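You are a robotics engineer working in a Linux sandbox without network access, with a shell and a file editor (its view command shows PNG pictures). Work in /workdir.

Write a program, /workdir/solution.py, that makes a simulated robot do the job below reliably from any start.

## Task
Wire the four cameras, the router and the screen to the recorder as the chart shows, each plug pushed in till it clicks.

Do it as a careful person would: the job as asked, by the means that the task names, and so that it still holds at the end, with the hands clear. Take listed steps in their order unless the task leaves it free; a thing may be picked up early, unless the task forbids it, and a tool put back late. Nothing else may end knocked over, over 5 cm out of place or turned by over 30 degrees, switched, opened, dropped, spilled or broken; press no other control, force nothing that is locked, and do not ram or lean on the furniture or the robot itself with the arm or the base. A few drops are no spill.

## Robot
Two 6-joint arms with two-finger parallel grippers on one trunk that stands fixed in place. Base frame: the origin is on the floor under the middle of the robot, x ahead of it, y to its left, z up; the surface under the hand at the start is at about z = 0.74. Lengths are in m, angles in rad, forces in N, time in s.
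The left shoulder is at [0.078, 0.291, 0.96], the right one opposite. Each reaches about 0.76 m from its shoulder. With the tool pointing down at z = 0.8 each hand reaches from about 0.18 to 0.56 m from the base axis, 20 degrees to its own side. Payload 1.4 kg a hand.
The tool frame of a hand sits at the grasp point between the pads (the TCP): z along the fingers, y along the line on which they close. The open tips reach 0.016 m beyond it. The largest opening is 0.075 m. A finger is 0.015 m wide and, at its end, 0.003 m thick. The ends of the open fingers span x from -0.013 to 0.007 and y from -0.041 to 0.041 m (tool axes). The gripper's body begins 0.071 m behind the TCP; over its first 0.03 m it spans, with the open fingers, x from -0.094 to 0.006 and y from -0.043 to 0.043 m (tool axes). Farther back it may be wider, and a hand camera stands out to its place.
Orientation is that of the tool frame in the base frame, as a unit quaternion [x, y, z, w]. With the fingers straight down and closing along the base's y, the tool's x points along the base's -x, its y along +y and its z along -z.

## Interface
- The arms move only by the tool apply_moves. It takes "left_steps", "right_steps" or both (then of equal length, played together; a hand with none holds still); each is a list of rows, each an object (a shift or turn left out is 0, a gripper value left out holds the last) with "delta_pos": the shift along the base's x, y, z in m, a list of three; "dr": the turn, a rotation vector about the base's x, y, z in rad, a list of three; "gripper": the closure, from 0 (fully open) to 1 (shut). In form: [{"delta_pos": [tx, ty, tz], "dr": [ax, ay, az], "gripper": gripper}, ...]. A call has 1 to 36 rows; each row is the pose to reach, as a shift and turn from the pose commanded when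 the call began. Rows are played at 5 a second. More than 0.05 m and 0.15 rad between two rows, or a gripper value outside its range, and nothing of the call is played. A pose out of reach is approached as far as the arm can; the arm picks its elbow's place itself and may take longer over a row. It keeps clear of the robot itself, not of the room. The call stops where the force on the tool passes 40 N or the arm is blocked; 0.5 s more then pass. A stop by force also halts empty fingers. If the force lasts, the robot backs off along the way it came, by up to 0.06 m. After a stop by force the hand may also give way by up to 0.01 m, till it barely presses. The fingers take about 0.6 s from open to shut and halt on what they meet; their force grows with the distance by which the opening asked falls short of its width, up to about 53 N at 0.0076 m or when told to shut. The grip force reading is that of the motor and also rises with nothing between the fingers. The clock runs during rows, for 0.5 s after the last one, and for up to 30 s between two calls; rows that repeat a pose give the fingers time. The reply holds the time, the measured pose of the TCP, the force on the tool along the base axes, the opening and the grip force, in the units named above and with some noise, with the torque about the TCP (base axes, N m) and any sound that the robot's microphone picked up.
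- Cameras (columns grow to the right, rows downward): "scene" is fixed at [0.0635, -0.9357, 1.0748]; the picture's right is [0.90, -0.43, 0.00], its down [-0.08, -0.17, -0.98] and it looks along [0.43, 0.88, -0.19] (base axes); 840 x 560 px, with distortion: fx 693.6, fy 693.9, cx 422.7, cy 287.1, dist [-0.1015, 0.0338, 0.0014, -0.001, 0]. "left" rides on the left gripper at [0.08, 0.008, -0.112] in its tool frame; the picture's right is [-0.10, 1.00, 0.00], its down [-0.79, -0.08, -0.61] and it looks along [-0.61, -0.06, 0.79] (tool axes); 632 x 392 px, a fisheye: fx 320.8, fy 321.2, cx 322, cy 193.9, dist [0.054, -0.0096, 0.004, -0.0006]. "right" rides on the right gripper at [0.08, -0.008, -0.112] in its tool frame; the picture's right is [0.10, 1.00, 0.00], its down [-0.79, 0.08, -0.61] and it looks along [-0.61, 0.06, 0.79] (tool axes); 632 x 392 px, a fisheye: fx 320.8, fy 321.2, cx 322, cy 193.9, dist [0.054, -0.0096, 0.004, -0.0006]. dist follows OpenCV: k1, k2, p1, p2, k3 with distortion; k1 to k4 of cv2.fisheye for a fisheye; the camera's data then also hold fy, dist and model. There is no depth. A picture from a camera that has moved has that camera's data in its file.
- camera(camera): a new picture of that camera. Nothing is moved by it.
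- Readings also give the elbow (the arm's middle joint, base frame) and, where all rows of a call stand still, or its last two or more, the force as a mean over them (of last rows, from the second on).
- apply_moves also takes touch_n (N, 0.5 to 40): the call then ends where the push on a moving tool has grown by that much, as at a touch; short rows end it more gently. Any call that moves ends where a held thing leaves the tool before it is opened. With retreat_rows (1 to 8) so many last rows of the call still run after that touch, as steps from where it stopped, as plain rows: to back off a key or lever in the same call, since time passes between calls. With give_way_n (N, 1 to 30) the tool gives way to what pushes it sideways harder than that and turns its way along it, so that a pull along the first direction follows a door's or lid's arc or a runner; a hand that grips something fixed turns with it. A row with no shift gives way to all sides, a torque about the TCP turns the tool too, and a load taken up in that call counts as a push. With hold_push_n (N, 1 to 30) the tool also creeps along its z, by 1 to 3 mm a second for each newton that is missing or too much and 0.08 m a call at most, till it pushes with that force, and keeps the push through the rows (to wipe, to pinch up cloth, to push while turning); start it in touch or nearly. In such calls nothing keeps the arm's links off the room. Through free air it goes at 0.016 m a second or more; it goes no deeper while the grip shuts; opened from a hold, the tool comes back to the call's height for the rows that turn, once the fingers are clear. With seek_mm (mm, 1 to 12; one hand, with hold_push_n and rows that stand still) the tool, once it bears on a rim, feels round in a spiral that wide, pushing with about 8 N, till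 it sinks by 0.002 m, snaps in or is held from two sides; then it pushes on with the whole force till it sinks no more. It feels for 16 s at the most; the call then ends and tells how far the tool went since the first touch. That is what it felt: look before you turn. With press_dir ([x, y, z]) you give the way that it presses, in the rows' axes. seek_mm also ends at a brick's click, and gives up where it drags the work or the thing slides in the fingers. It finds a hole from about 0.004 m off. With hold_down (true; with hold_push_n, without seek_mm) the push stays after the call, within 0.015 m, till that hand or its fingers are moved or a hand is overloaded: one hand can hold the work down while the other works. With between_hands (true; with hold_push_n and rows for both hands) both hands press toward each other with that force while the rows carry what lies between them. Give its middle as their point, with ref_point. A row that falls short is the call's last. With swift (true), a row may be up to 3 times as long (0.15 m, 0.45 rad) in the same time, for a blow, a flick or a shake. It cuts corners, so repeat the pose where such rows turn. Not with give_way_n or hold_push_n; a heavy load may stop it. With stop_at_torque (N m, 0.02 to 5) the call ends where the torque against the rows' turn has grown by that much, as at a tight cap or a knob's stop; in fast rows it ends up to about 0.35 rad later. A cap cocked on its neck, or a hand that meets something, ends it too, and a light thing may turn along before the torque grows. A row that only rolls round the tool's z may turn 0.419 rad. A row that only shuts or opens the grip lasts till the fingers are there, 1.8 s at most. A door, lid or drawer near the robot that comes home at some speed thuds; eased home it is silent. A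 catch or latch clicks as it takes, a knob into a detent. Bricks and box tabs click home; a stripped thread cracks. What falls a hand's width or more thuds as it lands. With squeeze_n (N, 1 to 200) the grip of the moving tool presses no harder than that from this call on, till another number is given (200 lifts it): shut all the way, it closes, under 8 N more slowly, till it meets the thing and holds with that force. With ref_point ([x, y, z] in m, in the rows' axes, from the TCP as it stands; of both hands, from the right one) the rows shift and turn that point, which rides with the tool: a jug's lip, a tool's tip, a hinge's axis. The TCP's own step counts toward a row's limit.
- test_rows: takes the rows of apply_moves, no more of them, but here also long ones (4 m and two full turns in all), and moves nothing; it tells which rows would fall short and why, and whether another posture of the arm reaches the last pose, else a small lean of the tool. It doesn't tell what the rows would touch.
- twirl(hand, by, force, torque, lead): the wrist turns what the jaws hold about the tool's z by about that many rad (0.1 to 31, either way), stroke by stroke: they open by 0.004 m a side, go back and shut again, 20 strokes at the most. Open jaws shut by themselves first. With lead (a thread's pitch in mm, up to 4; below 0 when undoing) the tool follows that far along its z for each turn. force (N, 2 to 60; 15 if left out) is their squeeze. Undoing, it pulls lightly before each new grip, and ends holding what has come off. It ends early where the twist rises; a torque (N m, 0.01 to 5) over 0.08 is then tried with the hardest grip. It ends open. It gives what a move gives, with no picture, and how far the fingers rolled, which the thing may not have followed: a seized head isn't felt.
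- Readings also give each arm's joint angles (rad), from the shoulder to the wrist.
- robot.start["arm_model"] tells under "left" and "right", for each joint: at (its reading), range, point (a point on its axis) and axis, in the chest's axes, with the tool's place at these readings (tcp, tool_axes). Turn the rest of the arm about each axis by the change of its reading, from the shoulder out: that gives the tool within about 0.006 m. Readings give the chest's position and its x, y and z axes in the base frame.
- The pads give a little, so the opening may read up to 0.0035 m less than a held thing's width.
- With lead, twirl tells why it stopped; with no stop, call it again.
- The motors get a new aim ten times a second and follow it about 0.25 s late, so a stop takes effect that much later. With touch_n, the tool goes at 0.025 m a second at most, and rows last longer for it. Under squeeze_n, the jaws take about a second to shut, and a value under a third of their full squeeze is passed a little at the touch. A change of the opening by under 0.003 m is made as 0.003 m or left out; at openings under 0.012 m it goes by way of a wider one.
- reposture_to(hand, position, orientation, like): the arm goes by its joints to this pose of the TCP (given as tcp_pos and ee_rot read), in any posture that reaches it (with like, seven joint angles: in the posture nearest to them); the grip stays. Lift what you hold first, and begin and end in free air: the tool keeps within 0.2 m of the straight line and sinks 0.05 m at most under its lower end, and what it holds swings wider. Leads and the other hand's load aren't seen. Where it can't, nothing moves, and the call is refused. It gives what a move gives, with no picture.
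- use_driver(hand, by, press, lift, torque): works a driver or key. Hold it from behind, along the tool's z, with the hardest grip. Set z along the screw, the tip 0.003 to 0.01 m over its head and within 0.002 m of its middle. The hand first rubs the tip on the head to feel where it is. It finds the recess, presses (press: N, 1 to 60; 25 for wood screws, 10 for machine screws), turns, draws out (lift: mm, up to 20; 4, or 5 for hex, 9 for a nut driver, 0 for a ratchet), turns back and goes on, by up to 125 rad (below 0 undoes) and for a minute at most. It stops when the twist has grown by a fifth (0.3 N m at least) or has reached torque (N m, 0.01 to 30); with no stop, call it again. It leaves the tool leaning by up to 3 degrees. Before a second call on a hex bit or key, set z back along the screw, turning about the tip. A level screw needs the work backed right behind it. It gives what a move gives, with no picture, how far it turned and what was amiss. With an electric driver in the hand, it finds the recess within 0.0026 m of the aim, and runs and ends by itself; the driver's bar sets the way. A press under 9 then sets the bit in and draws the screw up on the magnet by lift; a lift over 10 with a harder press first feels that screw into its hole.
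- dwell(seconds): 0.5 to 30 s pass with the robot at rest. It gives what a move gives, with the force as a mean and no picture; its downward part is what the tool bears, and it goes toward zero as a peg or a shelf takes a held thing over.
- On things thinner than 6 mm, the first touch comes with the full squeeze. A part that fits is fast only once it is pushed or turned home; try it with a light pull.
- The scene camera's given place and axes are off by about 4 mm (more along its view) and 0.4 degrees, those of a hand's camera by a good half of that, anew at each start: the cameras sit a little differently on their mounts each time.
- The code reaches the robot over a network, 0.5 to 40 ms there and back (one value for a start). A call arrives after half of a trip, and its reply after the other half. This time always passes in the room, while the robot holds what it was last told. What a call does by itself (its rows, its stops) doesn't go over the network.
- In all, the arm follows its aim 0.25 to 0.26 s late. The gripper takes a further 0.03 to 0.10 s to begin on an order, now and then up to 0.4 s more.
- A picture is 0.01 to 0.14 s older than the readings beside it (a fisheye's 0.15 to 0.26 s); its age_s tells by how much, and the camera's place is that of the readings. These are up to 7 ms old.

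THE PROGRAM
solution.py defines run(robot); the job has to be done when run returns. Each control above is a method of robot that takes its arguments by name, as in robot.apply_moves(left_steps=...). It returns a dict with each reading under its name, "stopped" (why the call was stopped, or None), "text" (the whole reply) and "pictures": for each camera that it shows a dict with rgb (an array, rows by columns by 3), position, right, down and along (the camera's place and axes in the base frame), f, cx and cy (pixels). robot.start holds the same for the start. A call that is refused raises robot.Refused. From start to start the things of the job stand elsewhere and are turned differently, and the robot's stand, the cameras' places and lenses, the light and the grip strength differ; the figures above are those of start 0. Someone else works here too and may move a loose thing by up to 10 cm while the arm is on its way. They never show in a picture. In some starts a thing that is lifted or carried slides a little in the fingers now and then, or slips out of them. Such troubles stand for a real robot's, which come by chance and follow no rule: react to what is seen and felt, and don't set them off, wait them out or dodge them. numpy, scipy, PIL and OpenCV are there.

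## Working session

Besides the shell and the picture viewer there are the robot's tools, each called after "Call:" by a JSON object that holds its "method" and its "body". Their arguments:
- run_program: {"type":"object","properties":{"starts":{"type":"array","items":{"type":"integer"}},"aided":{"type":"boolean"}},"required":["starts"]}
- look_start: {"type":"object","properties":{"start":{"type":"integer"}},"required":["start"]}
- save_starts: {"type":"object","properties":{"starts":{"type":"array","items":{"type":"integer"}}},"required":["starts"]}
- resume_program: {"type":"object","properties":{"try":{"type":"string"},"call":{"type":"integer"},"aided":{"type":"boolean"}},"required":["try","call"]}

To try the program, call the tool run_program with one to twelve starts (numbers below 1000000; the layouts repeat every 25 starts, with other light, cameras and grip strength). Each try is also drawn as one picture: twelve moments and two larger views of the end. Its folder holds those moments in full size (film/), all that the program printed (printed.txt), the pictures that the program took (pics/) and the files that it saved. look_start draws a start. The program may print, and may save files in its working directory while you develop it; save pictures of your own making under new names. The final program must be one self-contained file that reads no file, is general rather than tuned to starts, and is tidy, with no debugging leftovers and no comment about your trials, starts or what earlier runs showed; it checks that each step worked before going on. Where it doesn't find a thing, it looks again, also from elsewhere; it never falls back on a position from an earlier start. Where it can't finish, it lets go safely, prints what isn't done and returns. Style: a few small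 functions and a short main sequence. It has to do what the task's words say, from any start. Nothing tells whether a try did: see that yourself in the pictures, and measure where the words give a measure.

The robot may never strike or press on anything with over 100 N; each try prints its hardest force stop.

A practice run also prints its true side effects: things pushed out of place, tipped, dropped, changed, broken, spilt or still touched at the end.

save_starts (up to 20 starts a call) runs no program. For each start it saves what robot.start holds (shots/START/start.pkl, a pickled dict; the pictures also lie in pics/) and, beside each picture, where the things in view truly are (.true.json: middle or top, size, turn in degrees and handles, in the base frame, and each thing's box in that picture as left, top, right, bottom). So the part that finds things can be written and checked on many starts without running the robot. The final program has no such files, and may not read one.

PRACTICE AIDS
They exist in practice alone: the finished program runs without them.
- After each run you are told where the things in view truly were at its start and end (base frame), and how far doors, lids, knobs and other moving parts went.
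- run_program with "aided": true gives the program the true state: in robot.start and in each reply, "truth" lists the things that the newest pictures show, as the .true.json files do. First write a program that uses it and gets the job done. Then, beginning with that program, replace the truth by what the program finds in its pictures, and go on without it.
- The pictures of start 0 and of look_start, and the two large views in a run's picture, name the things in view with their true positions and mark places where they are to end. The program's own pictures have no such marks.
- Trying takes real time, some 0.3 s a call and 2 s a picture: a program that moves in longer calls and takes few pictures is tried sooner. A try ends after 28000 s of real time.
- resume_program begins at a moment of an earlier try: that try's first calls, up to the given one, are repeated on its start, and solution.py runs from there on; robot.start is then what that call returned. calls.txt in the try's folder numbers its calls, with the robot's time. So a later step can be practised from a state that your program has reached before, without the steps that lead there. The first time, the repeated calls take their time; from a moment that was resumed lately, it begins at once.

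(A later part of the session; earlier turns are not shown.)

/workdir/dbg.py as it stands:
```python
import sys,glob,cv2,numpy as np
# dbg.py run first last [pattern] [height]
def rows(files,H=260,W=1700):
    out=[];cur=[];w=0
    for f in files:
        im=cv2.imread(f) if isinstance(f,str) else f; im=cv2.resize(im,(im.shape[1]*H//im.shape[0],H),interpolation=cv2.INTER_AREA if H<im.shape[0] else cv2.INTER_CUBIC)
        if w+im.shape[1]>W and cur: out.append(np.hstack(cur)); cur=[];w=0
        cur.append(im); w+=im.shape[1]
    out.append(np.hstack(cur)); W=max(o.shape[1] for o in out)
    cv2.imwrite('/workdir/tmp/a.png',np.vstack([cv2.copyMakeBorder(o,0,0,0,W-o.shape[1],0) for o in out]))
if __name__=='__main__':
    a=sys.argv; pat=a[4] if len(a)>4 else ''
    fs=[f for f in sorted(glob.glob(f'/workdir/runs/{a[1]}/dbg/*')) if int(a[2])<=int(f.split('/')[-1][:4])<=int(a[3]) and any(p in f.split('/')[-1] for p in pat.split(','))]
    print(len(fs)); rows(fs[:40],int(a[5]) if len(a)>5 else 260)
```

Call:
{"method": "run_program", "body": {"starts": [202,208,210,211,213,215,216,218,220,222,223,231]}}

```text
start 202: the program ran to its end; ended at 1238 s after 844 calls; force stops 0; side effects: none; picture: runs/050_start202/film.png
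truly, at the start (base frame, m): blue lead middle [0.224, 0.17, 0.743]; blue plug middle [0.188, 0.023, 0.746], turned 174.0 degrees; blue plug middle [0.228, 0.019, 0.746], turned 174.0 degrees; yellow lead middle [0.261, -0.312, 0.744]; yellow plug middle [0.29, -0.163, 0.746], turned -19.0 degrees; yellow plug middle [0.322, -0.176, 0.746], turned -13.0 degrees; green lead middle [0.227, -0.254, 0.743]; green plug middle [0.203, -0.104, 0.746], turned 2.0 degrees; green plug middle [0.243, -0.106, 0.746], turned -4.0 degrees; red lead middle [0.291, 0.183, 0.743]; red plug middle [0.28, 0.033, 0.746], turned -177.0 degrees; red plug middle [0.32, 0.035, 0.746], turned -177.0 degrees; white lead middle [0.364, 0.238, 0.743]; white plug middle [0.361, 0.087, 0.746], turned -174.0 degrees; white plug middle [0.401, 0.091, 0.746], turned -174.0 degrees; black lead middle [0.345, -0.176, 0.743]
truly, at the end (base frame, m): blue lead middle [0.307, 0.138, 0.768]; blue plug middle [0.436, 0.029, 0.785], turned -90.0 degrees; blue plug middle [0.436, 0.25, 0.785], turned -89.0 degrees; yellow lead middle [0.328, 0.138, 0.772]; yellow plug middle [0.436, 0.325, 0.785], turned -88.0 degrees; yellow plug middle [0.436, -0.017, 0.785], turned -90.0 degrees; green lead middle [0.331, -0.238, 0.763]; green plug middle [0.436, -0.063, 0.785], turned -89.0 degrees; green plug middle [0.436, -0.424, 0.785], turned -92.0 degrees; red lead middle [0.319, -0.232, 0.764]; red plug middle [0.436, -0.109, 0.785], turned -90.0 degrees; red plug middle [0.436, -0.35, 0.785], turned -91.0 degrees; white lead middle [0.292, 0.112, 0.758]; white plug middle [0.436, 0.075, 0.785], turned -90.0 degrees; white plug middle [0.436, 0.162, 0.785], turned -89.0 degrees; black lead middle [0.319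, -0.265, 0.758]

start 208: the program ran to its end; ended at 1000 s after 680 calls; force stops 0; side effects: none; picture: runs/050_start208/film.png
truly, at the start (base frame, m): blue lead middle [0.295, 0.03, 0.743]; blue plug middle [0.26, -0.117, 0.746], turned 174.0 degrees; blue plug middle [0.3, -0.121, 0.746], turned 174.0 degrees; yellow lead middle [0.359, -0.434, 0.743]; yellow plug middle [0.34, -0.285, 0.746], turned 0.0 degrees; yellow plug middle [0.38, -0.285, 0.746], turned 0.0 degrees; green lead middle [0.22, -0.376, 0.743]; green plug middle [0.256, -0.229, 0.746], turned -21.0 degrees; green plug middle [0.293, -0.244, 0.746], turned -21.0 degrees; red lead middle [0.395, 0.134, 0.743]; red plug middle [0.338, -0.006, 0.746], turned 165.0 degrees; red plug middle [0.376, -0.016, 0.746], turned 165.0 degrees; white lead middle [0.462, 0.035, 0.744]; white plug middle [0.419, -0.102, 0.746], turned 158.0 degrees; white plug middle [0.456, -0.117, 0.746], turned 158.0 degrees; black lead middle [0.409, -0.358, 0.743]
truly, at the end (base frame, m): blue lead middle [0.349, 0.037, 0.76]; blue plug middle [0.486, -0.071, 0.785], turned -91.0 degrees; blue plug middle [0.486, 0.15, 0.785], turned -89.0 degrees; yellow lead middle [0.371, 0.051, 0.767]; yellow plug middle [0.486, 0.225, 0.785], turned -89.0 degrees; yellow plug middle [0.486, -0.117, 0.785], turned -91.0 degrees; green lead middle [0.375, -0.343, 0.764]; green plug middle [0.486, -0.163, 0.785], turned -89.0 degrees; green plug middle [0.486, -0.524, 0.785], turned -92.0 degrees; red lead middle [0.35, -0.324, 0.762]; red plug middle [0.486, -0.45, 0.785], turned -91.0 degrees; red plug middle [0.486, -0.209, 0.785], turned -90.0 degrees; white lead middle [0.354, 0.056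, 0.759]; white plug middle [0.486, -0.025, 0.785], turned -91.0 degrees; white plug middle [0.486, 0.062, 0.785], turned -90.0 degrees; black lead middle [0.343, -0.317, 0.757]

start 210: the program ran to its end; ended at 1021 s after 694 calls; force stops 0; side effects: none; picture: runs/050_start210/film.png
truly, at the start (base frame, m): blue lead middle [0.288, 0.261, 0.743]; blue plug middle [0.266, 0.112, 0.746], turned 179.0 degrees; blue plug middle [0.306, 0.111, 0.746], turned 179.0 degrees; yellow lead middle [0.354, -0.243, 0.743]; yellow plug middle [0.334, -0.094, 0.746], turned 0.0 degrees; yellow plug middle [0.374, -0.094, 0.746], turned 0.0 degrees; green lead middle [0.288, -0.229, 0.743]; green plug middle [0.26, -0.081, 0.746], turned 3.0 degrees; green plug middle [0.3, -0.079, 0.746], turned 3.0 degrees; red lead middle [0.36, 0.263, 0.744]; red plug middle [0.341, 0.113, 0.746], turned -180.0 degrees; red plug middle [0.381, 0.114, 0.746], turned -179.0 degrees; white lead middle [0.378, 0.14, 0.743]; white plug middle [0.36, -0.009, 0.746], turned -179.0 degrees; white plug middle [0.4, -0.009, 0.746], turned -179.0 degrees; black lead middle [0.444, -0.242, 0.743]
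truly, at the end (base frame, m): blue lead middle [0.349, 0.136, 0.759]; blue plug middle [0.486, 0.03, 0.785], turned -91.0 degrees; blue plug middle [0.486, 0.25, 0.785], turned -89.0 degrees; yellow lead middle [0.368, 0.148, 0.765]; yellow plug middle [0.486, 0.324, 0.785], turned -88.0 degrees; yellow plug middle [0.486, -0.017, 0.785], turned -90.0 degrees; green lead middle [0.376, -0.241, 0.761]; green plug middle [0.486, -0.064, 0.785], turned -88.0 degrees; green plug middle [0.486, -0.425, 0.785], turned -91.0 degrees; red lead middle [0.35, -0.233, 0.762]; red plug middle [0.486, -0.35, 0.785], turned -90.0 degrees; red plug middle [0.486, -0.109, 0.785], turned -90.0 degrees; white lead middle [0.357, 0.147, 0.759]; white plug middle [0.486, 0.075, 0.785], turned -91.0 degrees; white plug middle [0.486, 0.162, 0.785], turned -89.0 degrees; black lead middle [0.342, -0.191, 0.757]

start 211: the program ran to its end; ended at 1242 s after 808 calls; force stops 0; side effects: none; picture: runs/050_start211/film.png
truly, at the start (base frame, m): blue lead middle [0.313, 0.198, 0.743]; blue plug middle [0.268, 0.054, 0.746], turned 170.0 degrees; blue plug middle [0.307, 0.047, 0.746], turned 170.0 degrees; yellow lead middle [0.36, -0.293, 0.744]; yellow plug middle [0.334, -0.144, 0.746], turned 0.0 degrees; yellow plug middle [0.374, -0.144, 0.746], turned 1.0 degrees; green lead middle [0.288, -0.206, 0.743]; green plug middle [0.228, -0.077, 0.746], turned 32.0 degrees; green plug middle [0.262, -0.055, 0.746], turned 32.0 degrees; red lead middle [0.323, 0.089, 0.744]; red plug middle [0.315, -0.06, 0.746], turned -175.0 degrees; red plug middle [0.355, -0.057, 0.746], turned -175.0 degrees; white lead middle [0.422, 0.118, 0.743]; white plug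 middle [0.392, -0.03, 0.746], turned 176.0 degrees; white plug middle [0.432, -0.032, 0.746], turned 176.0 degrees; black lead middle [0.417, -0.317, 0.744]
truly, at the end (base frame, m): blue lead middle [0.35, 0.088, 0.759]; blue plug middle [0.486, -0.021, 0.785], turned -90.0 degrees; blue plug middle [0.486, 0.2, 0.785], turned -90.0 degrees; yellow lead middle [0.367, 0.103, 0.769]; yellow plug middle [0.486, -0.067, 0.785], turned 90.0 degrees; yellow plug middle [0.486, 0.274, 0.785], turned 91.0 degrees; green lead middle [0.386, -0.275, 0.766]; green plug middle [0.486, -0.114, 0.785], turned -89.0 degrees; green plug middle [0.485, -0.474, 0.785], turned -93.0 degrees; red lead middle [0.348, -0.277, 0.764]; red plug middle [0.485, -0.4, 0.785], turned -92.0 degrees; red plug middle [0.486, -0.159, 0.785], turned -90.0 degrees; white lead middle [0.34, 0.062, 0.761]; white plug middle [0.486, 0.025, 0.785], turned -91.0 degrees; white plug middle [0.486, 0.112, 0.785], turned -90.0 degrees; black lead middle [0.342, -0.25, 0.758]

start 213: the program ran to its end; ended at 1101 s after 740 calls; force stops 0; side effects: none; picture: runs/050_start213/film.png
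truly, at the start (base frame, m): blue lead middle [0.36, 0.2, 0.743]; blue plug middle [0.295, 0.063, 0.746], turned 157.0 degrees; blue plug middle [0.329, 0.054, 0.747], turned 159.0 degrees; yellow lead middle [0.398, -0.251, 0.746]; yellow plug middle [0.385, -0.104, 0.746], turned -5.0 degrees; yellow plug middle [0.418, -0.101, 0.746], turned -4.0 degrees; green lead middle [0.392, -0.267, 0.745]; green plug middle [0.303, -0.148, 0.746], turned 26.0 degrees; green plug middle [0.336, -0.125, 0.747], turned 29.0 degrees; red lead middle [0.375, 0.14, 0.745]; red plug middle [0.378, -0.008, 0.746], turned -176.0 degrees; red plug middle [0.416, -0.007, 0.746], turned -172.0 degrees; white lead middle [0.501, 0.217, 0.743]; white plug middle [0.466, 0.075, 0.746], turned 165.0 degrees; white plug middle [0.505, 0.064, 0.746], turned 165.0 degrees; black lead middle [0.437, -0.243, 0.746]
truly, at the end (base frame, m): blue lead middle [0.399, 0.133, 0.761]; blue plug middle [0.536, 0.029, 0.785], turned -91.0 degrees; blue plug middle [0.536, 0.249, 0.785], turned -88.0 degrees; yellow lead middle [0.42, 0.148, 0.768]; yellow plug middle [0.536, -0.017, 0.785], turned 89.0 degrees; yellow plug middle [0.536, 0.324, 0.785], turned 91.0 degrees; green lead middle [0.44, -0.243, 0.765]; green plug middle [0.536, -0.064, 0.785], turned -89.0 degrees; green plug middle [0.536, -0.425, 0.785], turned -92.0 degrees; red lead middle [0.409, -0.234, 0.782]; red plug middle [0.535, -0.35, 0.785], turned -91.0 degrees; red plug middle [0.536, -0.109, 0.785], turned 90.0 degrees; white lead middle [0.391, 0.111, 0.758]; white plug middle [0.536, 0.075, 0.785], turned -90.0 degrees; white plug middle [0.536, 0.162, 0.785], turned -90.0 degrees; black lead middle [0.393, -0.204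, 0.757]
yellow lead to YARD: the fingers did not close on the lead alone

start 215: the program ran to its end; ended at 1127 s after 751 calls; force stops 0; side effects: none; picture: runs/050_start215/film.png
truly, at the start (base frame, m): blue lead middle [0.345, 0.082, 0.743]; blue plug middle [0.278, -0.048, 0.746], turned 152.0 degrees; blue plug middle [0.313, -0.067, 0.746], turned 152.0 degrees; yellow lead middle [0.404, -0.294, 0.744]; yellow plug middle [0.384, -0.145, 0.746], turned 0.0 degrees; yellow plug middle [0.424, -0.144, 0.746], turned 0.0 degrees; green lead middle [0.359, -0.37, 0.744]; green plug middle [0.29, -0.232, 0.746], turned 22.0 degrees; green plug middle [0.324, -0.228, 0.746], turned 19.0 degrees; red lead middle [0.427, 0.201, 0.743]; red plug middle [0.387, 0.056, 0.746], turned 171.0 degrees; red plug middle [0.425, 0.05, 0.747], turned 173.0 degrees; white lead middle [0.459, 0.095, 0.744]; white plug middle [0.441, -0.053, 0.746], turned 178.0 degrees; white plug middle [0.481, -0.055, 0.746], turned 178.0 degrees; black lead middle [0.495, -0.323, 0.743]
truly, at the end (base frame, m): blue lead middle [0.403, 0.072, 0.759]; blue plug middle [0.536, -0.021, 0.785], turned -91.0 degrees; blue plug middle [0.536, 0.2, 0.785], turned -89.0 degrees; yellow lead middle [0.423, 0.101, 0.773]; yellow plug middle [0.536, 0.274, 0.785], turned 91.0 degrees; yellow plug middle [0.536, -0.067, 0.785], turned -91.0 degrees; green lead middle [0.432, -0.292, 0.766]; green plug middle [0.536, -0.113, 0.785], turned -89.0 degrees; green plug middle [0.536, -0.475, 0.785], turned -91.0 degrees; red lead middle [0.405, -0.287, 0.777]; red plug middle [0.536, -0.4, 0.785], turned -91.0 degrees; red plug middle [0.536, -0.159, 0.785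], turned 90.0 degrees; white lead middle [0.441, 0.126, 0.76]; white plug middle [0.536, 0.025, 0.785], turned -91.0 degrees; white plug middle [0.536, 0.111, 0.785], turned -88.0 degrees; black lead middle [0.393, -0.248, 0.757]

start 216: the program ran to its end; ended at 1029 s after 701 calls; force stops 0; side effects: none; picture: runs/050_start216/film.png
truly, at the start (base frame, m): blue lead middle [0.406, 0.018, 0.746]; blue plug middle [0.302, -0.09, 0.746], turned 148.0 degrees; blue plug middle [0.336, -0.111, 0.746], turned 148.0 degrees; yellow lead middle [0.498, -0.424, 0.744]; yellow plug middle [0.482, -0.274, 0.746], turned -2.0 degrees; yellow plug middle [0.522, -0.275, 0.746], turned -2.0 degrees; green lead middle [0.363, -0.335, 0.743]; green plug middle [0.366, -0.184, 0.746], turned -8.0 degrees; green plug middle [0.405, -0.19, 0.746], turned -8.0 degrees; red lead middle [0.338, 0.137, 0.743]; red plug middle [0.373, -0.01, 0.746], turned -159.0 degrees; red plug middle [0.41, 0.004, 0.746], turned -159.0 degrees; white lead middle [0.467, 0.037, 0.743]; white plug middle [0.403, -0.094, 0.746], turned 152.0 degrees; white plug middle [0.438, -0.113, 0.746], turned 152.0 degrees; black lead middle [0.487, -0.341, 0.743]
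truly, at the end (base frame, m): blue lead middle [0.399, 0.034, 0.76]; blue plug middle [0.536, -0.071, 0.785], turned -91.0 degrees; blue plug middle [0.535, 0.149, 0.785], turned -87.0 degrees; yellow lead middle [0.441, 0.053, 0.771]; yellow plug middle [0.536, -0.117, 0.785], turned -91.0 degrees; yellow plug middle [0.536, 0.224, 0.785], turned -89.0 degrees; green lead middle [0.426, -0.344, 0.763]; green plug middle [0.536, -0.163, 0.785], turned -89.0 degrees; green plug middle [0.536, -0.525, 0.785], turned -91.0 degrees; red lead middle [0.409, -0.336, 0.778]; red plug middle [0.536, -0.209, 0.785], turned -90.0 degrees; red plug middle [0.536, -0.45, 0.785], turned 89.0 degrees; white lead middle [0.398, 0.003, 0.758]; white plug middle [0.536, -0.025, 0.785], turned -91.0 degrees; white plug middle [0.536, 0.061, 0.785], turned -89.0 degrees; black lead middle [0.42, -0.34, 0.76]

start 218: the program ran to its end; ended at 1021 s after 684 calls; force stops 0; side effects: none; picture: runs/050_start218/film.png
truly, at the start (base frame, m): blue lead middle [0.25, 0.15, 0.742]; blue plug middle [0.292, 0.005, 0.746], turned -156.0 degrees; blue plug middle [0.329, 0.022, 0.746], turned -156.0 degrees; yellow lead middle [0.404, -0.243, 0.743]; yellow plug middle [0.384, -0.094, 0.746], turned 0.0 degrees; yellow plug middle [0.424, -0.094, 0.746], turned 0.0 degrees; green lead middle [0.284, -0.266, 0.743]; green plug middle [0.3, -0.116, 0.746], turned -14.0 degrees; green plug middle [0.338, -0.125, 0.746], turned -14.0 degrees; red lead middle [0.446, 0.221, 0.743]; red plug middle [0.371, 0.093, 0.746], turned 163.0 degrees; red plug middle [0.416, 0.07, 0.747], turned 162.0 degrees; white lead middle [0.455, 0.139, 0.744]; white plug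 middle [0.431, -0.011, 0.746], turned -179.0 degrees; white plug middle [0.471, -0.01, 0.746], turned 177.0 degrees; black lead middle [0.497, -0.272, 0.743]
truly, at the end (base frame, m): blue lead middle [0.399, 0.136, 0.762]; blue plug middle [0.536, 0.029, 0.785], turned -90.0 degrees; blue plug middle [0.536, 0.249, 0.785], turned -89.0 degrees; yellow lead middle [0.419, 0.151, 0.762]; yellow plug middle [0.536, 0.324, 0.785], turned -89.0 degrees; yellow plug middle [0.536, -0.017, 0.785], turned -91.0 degrees; green lead middle [0.425, -0.245, 0.764]; green plug middle [0.536, -0.064, 0.785], turned -89.0 degrees; green plug middle [0.536, -0.425, 0.785], turned -91.0 degrees; red lead middle [0.419, -0.238, 0.787]; red plug middle [0.536, -0.35, 0.785], turned -91.0 degrees; red plug middle [0.536, -0.109, 0.785], turned 90.0 degrees; white lead middle [0.411, 0.154, 0.76]; white plug middle [0.536, 0.075, 0.785], turned -90.0 degrees; white plug middle [0.536, 0.161, 0.785], turned -89.0 degrees; black lead middle [0.393, -0.185, 0.757]

start 220: the program ran to its end; ended at 1111 s after 734 calls; force stops 0; side effects: none; picture: runs/050_start220/film.png
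truly, at the start (base frame, m): blue lead middle [0.215, 0.019, 0.743]; blue plug middle [0.211, -0.132, 0.746], turned -174.0 degrees; blue plug middle [0.251, -0.127, 0.746], turned -174.0 degrees; yellow lead middle [0.382, -0.397, 0.745]; yellow plug middle [0.346, -0.255, 0.746], turned 7.0 degrees; yellow plug middle [0.374, -0.244, 0.746], turned 1.0 degrees; green lead middle [0.293, -0.343, 0.743]; green plug middle [0.254, -0.194, 0.746], turned 8.0 degrees; green plug middle [0.295, -0.195, 0.746], turned 7.0 degrees; red lead middle [0.377, 0.032, 0.744]; red plug middle [0.333, -0.112, 0.746], turned 169.0 degrees; red plug middle [0.369, -0.118, 0.746], turned 178.0 degrees; white lead middle [0.423, 0.013, 0.744]; white plug middle [0.428, -0.138, 0.746], turned -176.0 degrees; white plug middle [0.464, -0.131, 0.746], turned -170.0 degrees; black lead middle [0.421, -0.453, 0.743]
truly, at the end (base frame, m): blue lead middle [0.349, -0.013, 0.76]; blue plug middle [0.486, -0.121, 0.785], turned -91.0 degrees; blue plug middle [0.486, 0.099, 0.785], turned -88.0 degrees; yellow lead middle [0.368, -0.001, 0.765]; yellow plug middle [0.486, 0.174, 0.785], turned -88.0 degrees; yellow plug middle [0.486, -0.166, 0.785], turned -91.0 degrees; green lead middle [0.385, -0.392, 0.761]; green plug middle [0.486, -0.214, 0.785], turned -88.0 degrees; green plug middle [0.486, -0.574, 0.785], turned -92.0 degrees; red lead middle [0.35, -0.376, 0.762]; red plug middle [0.486, -0.5, 0.785], turned -91.0 degrees; red plug middle [0.486, -0.259, 0.785], turned -90.0 degrees; white lead middle [0.356, -0.002, 0.758]; white plug middle [0.486, -0.075, 0.785], turned -91.0 degrees; white plug middle [0.486, 0.012, 0.785], turned -89.0 degrees; black lead middle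 [0.342, -0.343, 0.756]

start 222: the program ran to its end; ended at 994 s after 669 calls; force stops 0; side effects: none; picture: runs/050_start222/film.png
truly, at the start (base frame, m): blue lead middle [0.297, 0.241, 0.744]; blue plug middle [0.284, 0.09, 0.746], turned -177.0 degrees; blue plug middle [0.324, 0.093, 0.746], turned -177.0 degrees; yellow lead middle [0.442, -0.311, 0.744]; yellow plug middle [0.385, -0.18, 0.746], turned 13.0 degrees; yellow plug middle [0.415, -0.157, 0.746], turned 16.0 degrees; green lead middle [0.383, -0.204, 0.743]; green plug middle [0.303, -0.08, 0.746], turned 23.0 degrees; green plug middle [0.336, -0.058, 0.746], turned 26.0 degrees; red lead middle [0.353, 0.247, 0.743]; red plug middle [0.386, 0.101, 0.746], turned -161.0 degrees; red plug middle [0.424, 0.114, 0.746], turned -159.0 degrees; white lead middle [0.462, 0.166, 0.743]; white plug middle [0.461, 0.013, 0.746], turned -164.0 degrees; white plug middle [0.5, 0.024, 0.746], turned -164.0 degrees; black lead middle [0.497, -0.215, 0.743]
truly, at the end (base frame, m): blue lead middle [0.405, 0.123, 0.762]; blue plug middle [0.536, 0.029, 0.785], turned -91.0 degrees; blue plug middle [0.536, 0.249, 0.785], turned -89.0 degrees; yellow lead middle [0.443, 0.152, 0.771]; yellow plug middle [0.536, -0.017, 0.785], turned -91.0 degrees; yellow plug middle [0.536, 0.324, 0.785], turned -88.0 degrees; green lead middle [0.44, -0.237, 0.771]; green plug middle [0.536, -0.064, 0.785], turned -89.0 degrees; green plug middle [0.536, -0.424, 0.785], turned -92.0 degrees; red lead middle [0.418, -0.241, 0.764]; red plug middle [0.536, -0.109, 0.785], turned -90.0 degrees; red plug middle [0.536, -0.35, 0.785], turned -91.0 degrees; white lead middle [0.392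, 0.13, 0.757]; white plug middle [0.536, 0.075, 0.785], turned -90.0 degrees; white plug middle [0.537, 0.162, 0.785], turned -90.0 degrees; black lead middle [0.427, -0.26, 0.757]

start 223: the program ran to its end; ended at 1324 s after 883 calls; force stops 0; side effects: none; picture: runs/050_start223/film.png
truly, at the start (base frame, m): blue lead middle [0.316, 0.22, 0.744]; blue plug middle [0.275, 0.066, 0.746], turned 170.0 degrees; blue plug middle [0.314, 0.079, 0.746], turned 165.0 degrees; yellow lead middle [0.376, -0.274, 0.743]; yellow plug middle [0.383, -0.123, 0.746], turned -10.0 degrees; yellow plug middle [0.422, -0.13, 0.746], turned -10.0 degrees; green lead middle [0.315, -0.174, 0.743]; green plug middle [0.33, -0.024, 0.746], turned -13.0 degrees; green plug middle [0.369, -0.033, 0.746], turned -13.0 degrees; red lead middle [0.366, 0.255, 0.744]; red plug middle [0.376, 0.098, 0.746], turned -171.0 degrees; red plug middle [0.418, 0.123, 0.746], turned -179.0 degrees; white lead middle [0.479, 0.236, 0.743]; white plug middle [0.466, 0.085, 0.746], turned -177.0 degrees; white plug middle [0.506, 0.087, 0.746], turned -177.0 degrees; black lead middle [0.456, -0.182, 0.743]
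truly, at the end (base frame, m): blue lead middle [0.398, 0.183, 0.762]; blue plug middle [0.536, 0.079, 0.785], turned -89.0 degrees; blue plug middle [0.535, 0.299, 0.785], turned -88.0 degrees; yellow lead middle [0.436, 0.203, 0.772]; yellow plug middle [0.536, 0.033, 0.785], turned -91.0 degrees; yellow plug middle [0.536, 0.374, 0.785], turned -88.0 degrees; green lead middle [0.425, -0.193, 0.764]; green plug middle [0.536, -0.014, 0.785], turned -89.0 degrees; green plug middle [0.536, -0.374, 0.785], turned -92.0 degrees; red lead middle [0.44, -0.176, 0.77]; red plug middle [0.536, -0.3, 0.785], turned -92.0 degrees; red plug middle [0.536, -0.059, 0.785], turned -90.0 degrees; white lead middle [0.391, 0.164, 0.759]; white plug middle [0.536, 0.125, 0.785], turned -90.0 degrees; white plug middle [0.536, 0.211, 0.785], turned -89.0 degrees; black lead middle [0.393, -0.166, 0.756]

start 231: the program ran to its end; ended at 1148 s after 771 calls; force stops 0; side effects: none; picture: runs/050_start231/film.png
truly, at the start (base frame, m): blue lead middle [0.287, 0.057, 0.743]; blue plug middle [0.293, -0.094, 0.746], turned -170.0 degrees; blue plug middle [0.333, -0.087, 0.746], turned -170.0 degrees; yellow lead middle [0.404, -0.393, 0.743]; yellow plug middle [0.384, -0.244, 0.746], turned 0.0 degrees; yellow plug middle [0.424, -0.244, 0.746], turned 0.0 degrees; green lead middle [0.288, -0.384, 0.743]; green plug middle [0.272, -0.234, 0.746], turned -2.0 degrees; green plug middle [0.312, -0.235, 0.746], turned -2.0 degrees; red lead middle [0.377, -0.017, 0.743]; red plug middle [0.338, -0.162, 0.746], turned 172.0 degrees; red plug middle [0.378, -0.168, 0.746], turned 172.0 degrees; white lead middle [0.492, 0.022, 0.743]; white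 plug middle [0.445, -0.117, 0.746], turned 160.0 degrees; white plug middle [0.483, -0.131, 0.746], turned 160.0 degrees; black lead middle [0.504, -0.398, 0.743]
truly, at the end (base frame, m): blue lead middle [0.422, -0.012, 0.758]; blue plug middle [0.536, -0.121, 0.785], turned -90.0 degrees; blue plug middle [0.536, 0.1, 0.785], turned -89.0 degrees; yellow lead middle [0.424, 0.007, 0.765]; yellow plug middle [0.536, 0.174, 0.785], turned -89.0 degrees; yellow plug middle [0.536, -0.167, 0.785], turned -90.0 degrees; green lead middle [0.425, -0.394, 0.763]; green plug middle [0.536, -0.214, 0.785], turned -89.0 degrees; green plug middle [0.536, -0.574, 0.785], turned -92.0 degrees; red lead middle [0.419, -0.388, 0.787]; red plug middle [0.536, -0.5, 0.785], turned -91.0 degrees; red plug middle [0.536, -0.259, 0.785], turned 90.0 degrees; white lead middle [0.391, -0.027, 0.757]; white plug middle [0.536, -0.075, 0.785], turned -91.0 degrees; white plug middle [0.536, 0.012, 0.785], turned -89.0 degrees; black lead middle [0.399, -0.316, 0.758]
```

```bash
cd /workdir; cmp solution.py core.py && cmp solution.py runs/050_start231/solution.py && echo same; for d in runs/050_start*; do echo "$d: $(cat $d/printed.txt)"; done; cat seat.py; python3 seat.py 050
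```

```text
same
runs/050_start202: 
runs/050_start208: 
runs/050_start210: 
runs/050_start211: 
runs/050_start213: yellow lead to YARD: the fingers did not close on the lead alone
runs/050_start215: 
runs/050_start216: 
runs/050_start218: 
runs/050_start220: 
runs/050_start222: 
runs/050_start223: 
runs/050_start231: 
# seat.py run: standoff (mm) of every plug from the last 8 hand pictures; montage of the black plugs
from dev import *
from dbg import rows
import glob,json
from PIL import Image
def mount(side):
    s=1 if side=='left' else -1
    R=np.array([[-.1*s,1,0],[-.79,-.08*s,-.61],[-.61,-.06*s,.79]]).T
    return Pose((.08,.008*s,-.112),turn(turn_vector(R)))
def placed(f,tool):
    p=json.load(open(f[:-4]+'.json')); p['rgb']=np.array(Image.open(f).convert('RGB')); m=mount(f.split('_')[-1][:-4])
    v=View(p,tool*m,m,.075); E=v.pose; step=np.zeros(6); prior=np.diag(np.array([.008]*3+[.03]*3)**-2.)
    for reach,grain,noise in (((19,19),1,1),((10,10),.5,.5),((2,2),.25,.15)):
        P,px=match_marks(v,reach,grain)
        if len(P)<2: return v
        step,_=robust_fit(lambda s:(v.pixels(P,E.nudged(s))-px).ravel()/noise,step,prior); v.pose=E.nudged(step)
    v.marks=P; return v
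ims=[]
for d in sorted(d for a in sys.argv[2:] or [''] for d in glob.glob(f'runs/{sys.argv[1]}_*{a}')):
    F=sorted(glob.glob(d+'/pics/*.png'),key=lambda f:int(os.path.basename(f).split('_')[0]))
    Y=np.array([json.load(open(f[:-4]+'.json'))['position'][1] for f in F])
    k=max([k for k in range(len(F)-7) if all(abs(np.diff(Y[k:k+8])+.11)<.04)] or [len(F)-8]); F=F[k:k+8]
    V=[placed(f,tool_pose((-.13,y,.13),0,.5)) for f,y in zip(F,(.39,.28,.17,.06,-.06,-.17,-.28,-.39))]
    out=[]
    for c in CHART:
        for so in CHART[c]:
            j=Job(c,so); home=j.plug_at(j.shape.nose); near=[v for v in V if len(v.marks)>3 and abs(v.pose.p[1]-home.p[1])<.2]
            if not near: out.append(so+' ?'); continue
            p,fo=fit_plug(near,c,home,(.003,.0005,.0005,.02,.02,.02),(3,2,2)); out.append(f'{so[:3]} {1000*(home.p[0]-p.p[0]):.1f}'+(f'({fo:.2f})' if fo<.4 else ''))
    print(d[-3:],' '.join(out))
    v=V[5]; c=v.pixels(np.array([-.015,-.16,.045])).astype(int); im=np.pad(v.rgb,((200,200),(200,200),(0,0)))[c[1]+130:c[1]+270,c[0]+60:c[0]+340][::-1,::-1,::-1]
    im=cv2.resize((255*(im/255.)**.6).astype(np.uint8),None,fx=1.5,fy=1.5,interpolation=cv2.INTER_CUBIC); cv2.putText(im,d[-3:],(3,16),0,.6,(0,255,0),2); ims.append(im)
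rows(ims,210)
202 GAT 0.2 1 -0.0 YAR -0.1 2 -0.1 POR -0.8 3 -0.1 JET -0.3 4 -0.1 ROU -0.2(0.13) NET 0.1 MON 0.0(0.00) SCR 3.2(0.03)
208 GAT -0.5 1 0.5 YAR 0.1 2 -0.1 POR -0.3 3 -0.2 JET -0.9 4 0.1 ROU 0.0(0.00) NET 0.8 MON 0.0(0.00) SCR 2.3(0.04)
210 GAT -0.4 1 1.0 YAR 0.0 2 -0.1 POR -1.1 3 0.1 JET -0.1 4 -0.4 ROU 0.0(0.00) NET 0.0 MON 0.0(0.00) SCR 1.6(0.06)
211 GAT -0.4 1 0.5 YAR 0.0 2 -0.2 POR -0.1 3 -0.2 JET 0.1 4 -0.2 ROU 0.0(0.00) NET 0.1 MON -1.4(0.32) SCR -0.6(0.33)
213 GAT 0.0 1 0.2 YAR 0.5 2 0.1 POR -1.7 3 -0.1 JET 0.1 4 -0.1 ROU 0.0(0.00) NET -0.1 MON -0.8(0.17) SCR -0.1(0.14)
215 GAT -0.8 1 0.2 YAR 0.1 2 -0.1 POR -2.8 3 -0.0 JET -1.0 4 0.2 ROU 0.0(0.00) NET 0.1 MON -1.1(0.06) SCR 1.8(0.08)
216 GAT 0.5 1 0.2 YAR -0.0 2 -0.2 POR -1.2 3 -0.2 JET -0.2 4 -0.3 ROU 0.0(0.00) NET 0.1 MON 0.0(0.00) SCR 2.2(0.04)
218 GAT -0.3 1 0.3 YAR 0.2 2 -0.0 POR -1.7 3 -0.2 JET -0.4 4 -0.1 ROU 0.0(0.00) NET 0.1 MON 0.0(0.00) SCR 2.3(0.06)
220 GAT -0.4 1 0.4 YAR 0.4 2 -0.1 POR -0.4 3 -0.1 JET -0.0 4 -0.3 ROU -0.5(0.04) NET 0.1 MON 0.0(0.00) SCR 3.0(0.04)
222 GAT -0.4 1 0.6 YAR 0.1 2 -0.2 POR 0.6 3 -0.1 JET -0.1 4 -0.0 ROU 0.0(0.00) NET -0.0 MON 0.0(0.00) SCR 1.9(0.04)
223 GAT 0.6 1 0.3 YAR 0.1 2 -0.2 POR -0.2 3 -0.1 JET -0.3 4 0.0 ROU 0.0(0.00) NET 0.2 MON 0.0(0.00) SCR 1.9(0.05)
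231 GATE ? 1 0.2 YARD ? 2 0.2 POR -2.0 3 -0.2 JET -0.6 4 -0.1 ROUTER ? NET 1.0 MON -1.3(0.11) SCR 2.4(0.06)
```

View /workdir/tmp/a.png

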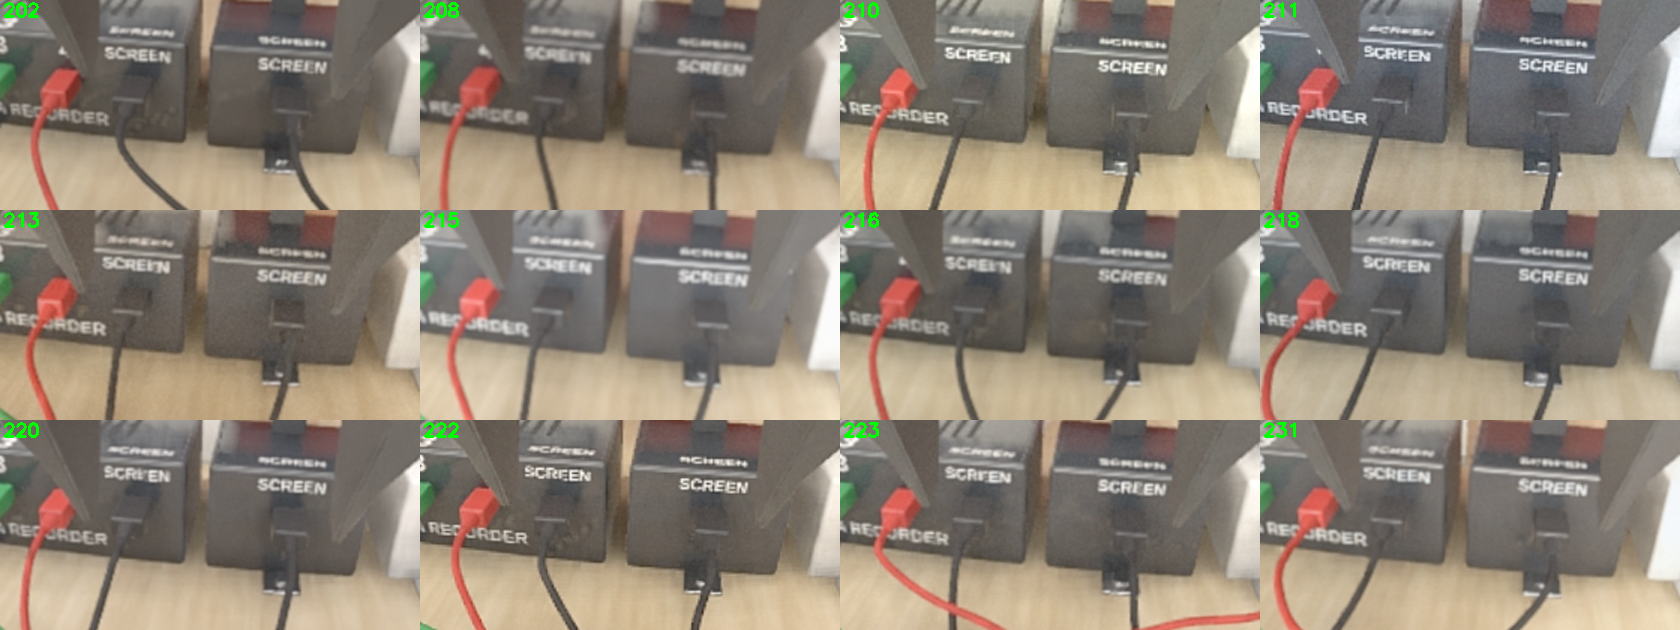

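```bash
cd /workdir && cat > sweeps.py <<'EOF'
# sweeps.py RUN: how many final checking sweeps each try made (1 = every plug passed at once)
import sys,glob,json,os,numpy as np
for d in sorted(glob.glob(f'runs/{sys.argv[1]}_*')):
    F=sorted(glob.glob(d+'/pics/*.png'),key=lambda f:int(os.path.basename(f).split('_')[0]))
    Y=np.array([json.load(open(f[:-4]+'.json'))['position'][1] for f in F])
    K=[k for k in range(len(F)-7) if all(abs(np.diff(Y[k:k+8])+.11)<.045)]
    print(d[-3:],'sweeps',len(K),'pictures after first',len(F)-K[0]-8 if K else '?')
EOF
python3 sweeps.py 050
```

```text
202 sweeps 1 pictures after first 0
208 sweeps 1 pictures after first 0
210 sweeps 1 pictures after first 0
211 sweeps 1 pictures after first 0
213 sweeps 1 pictures after first 0
215 sweeps 1 pictures after first 0
216 sweeps 1 pictures after first 0
218 sweeps 1 pictures after first 0
220 sweeps 1 pictures after first 0
222 sweeps 1 pictures after first 0
223 sweeps 1 pictures after first 0
231 sweeps 0 pictures after first ?
```

View /workdir/runs/050_start231/film.png

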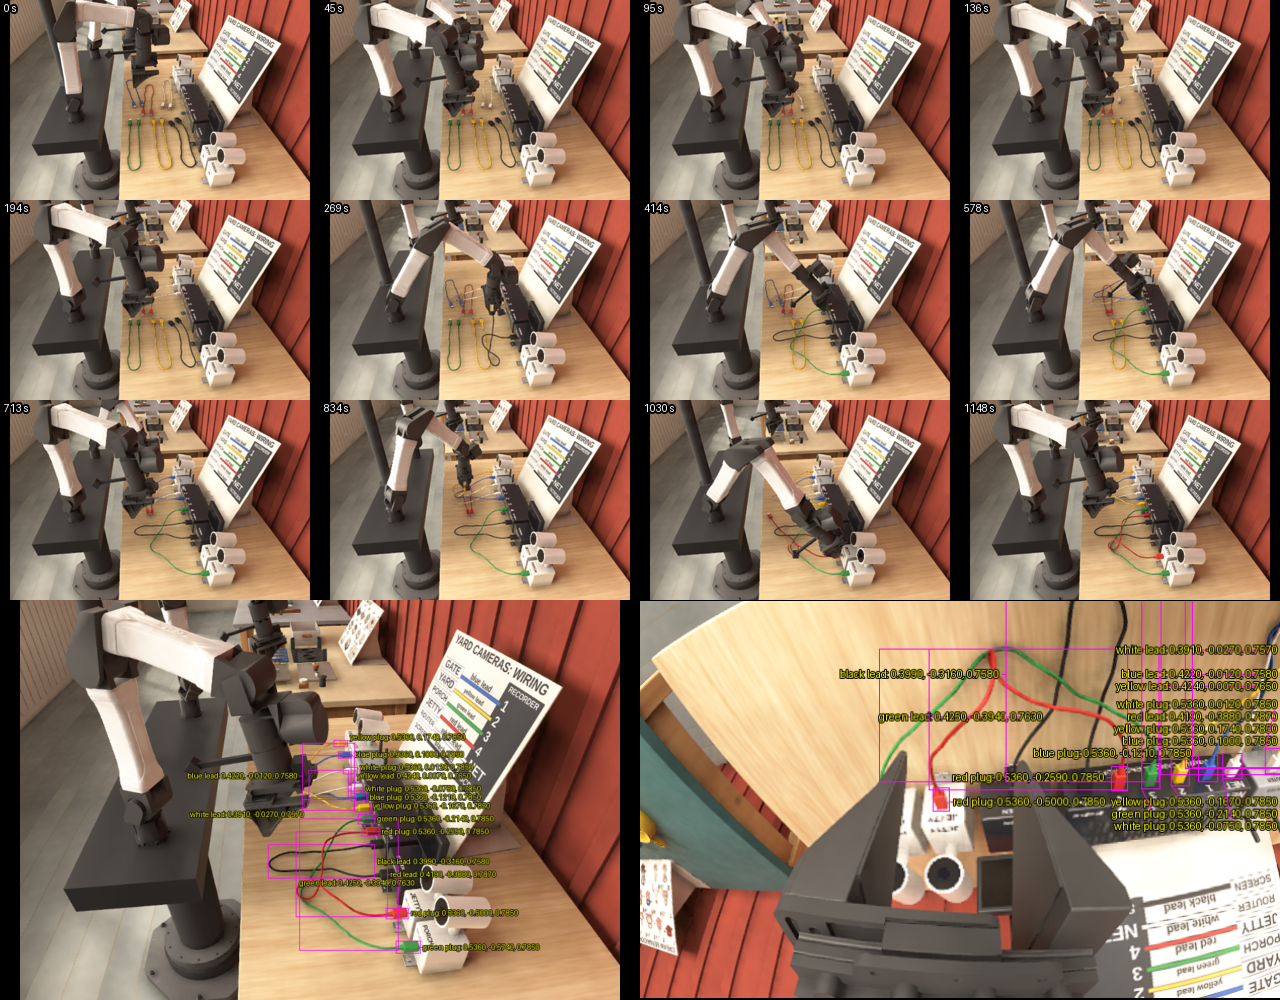

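```bash
cd /workdir && cmp core.py solution.py && wc -l solution.py && ls runs | tail -15
```

```text
2041 solution.py
047_start212
048_start212
049_start212
050_start202
050_start208
050_start210
050_start211
050_start213
050_start215
050_start216
050_start218
050_start220
050_start222
050_start223
050_start231
```

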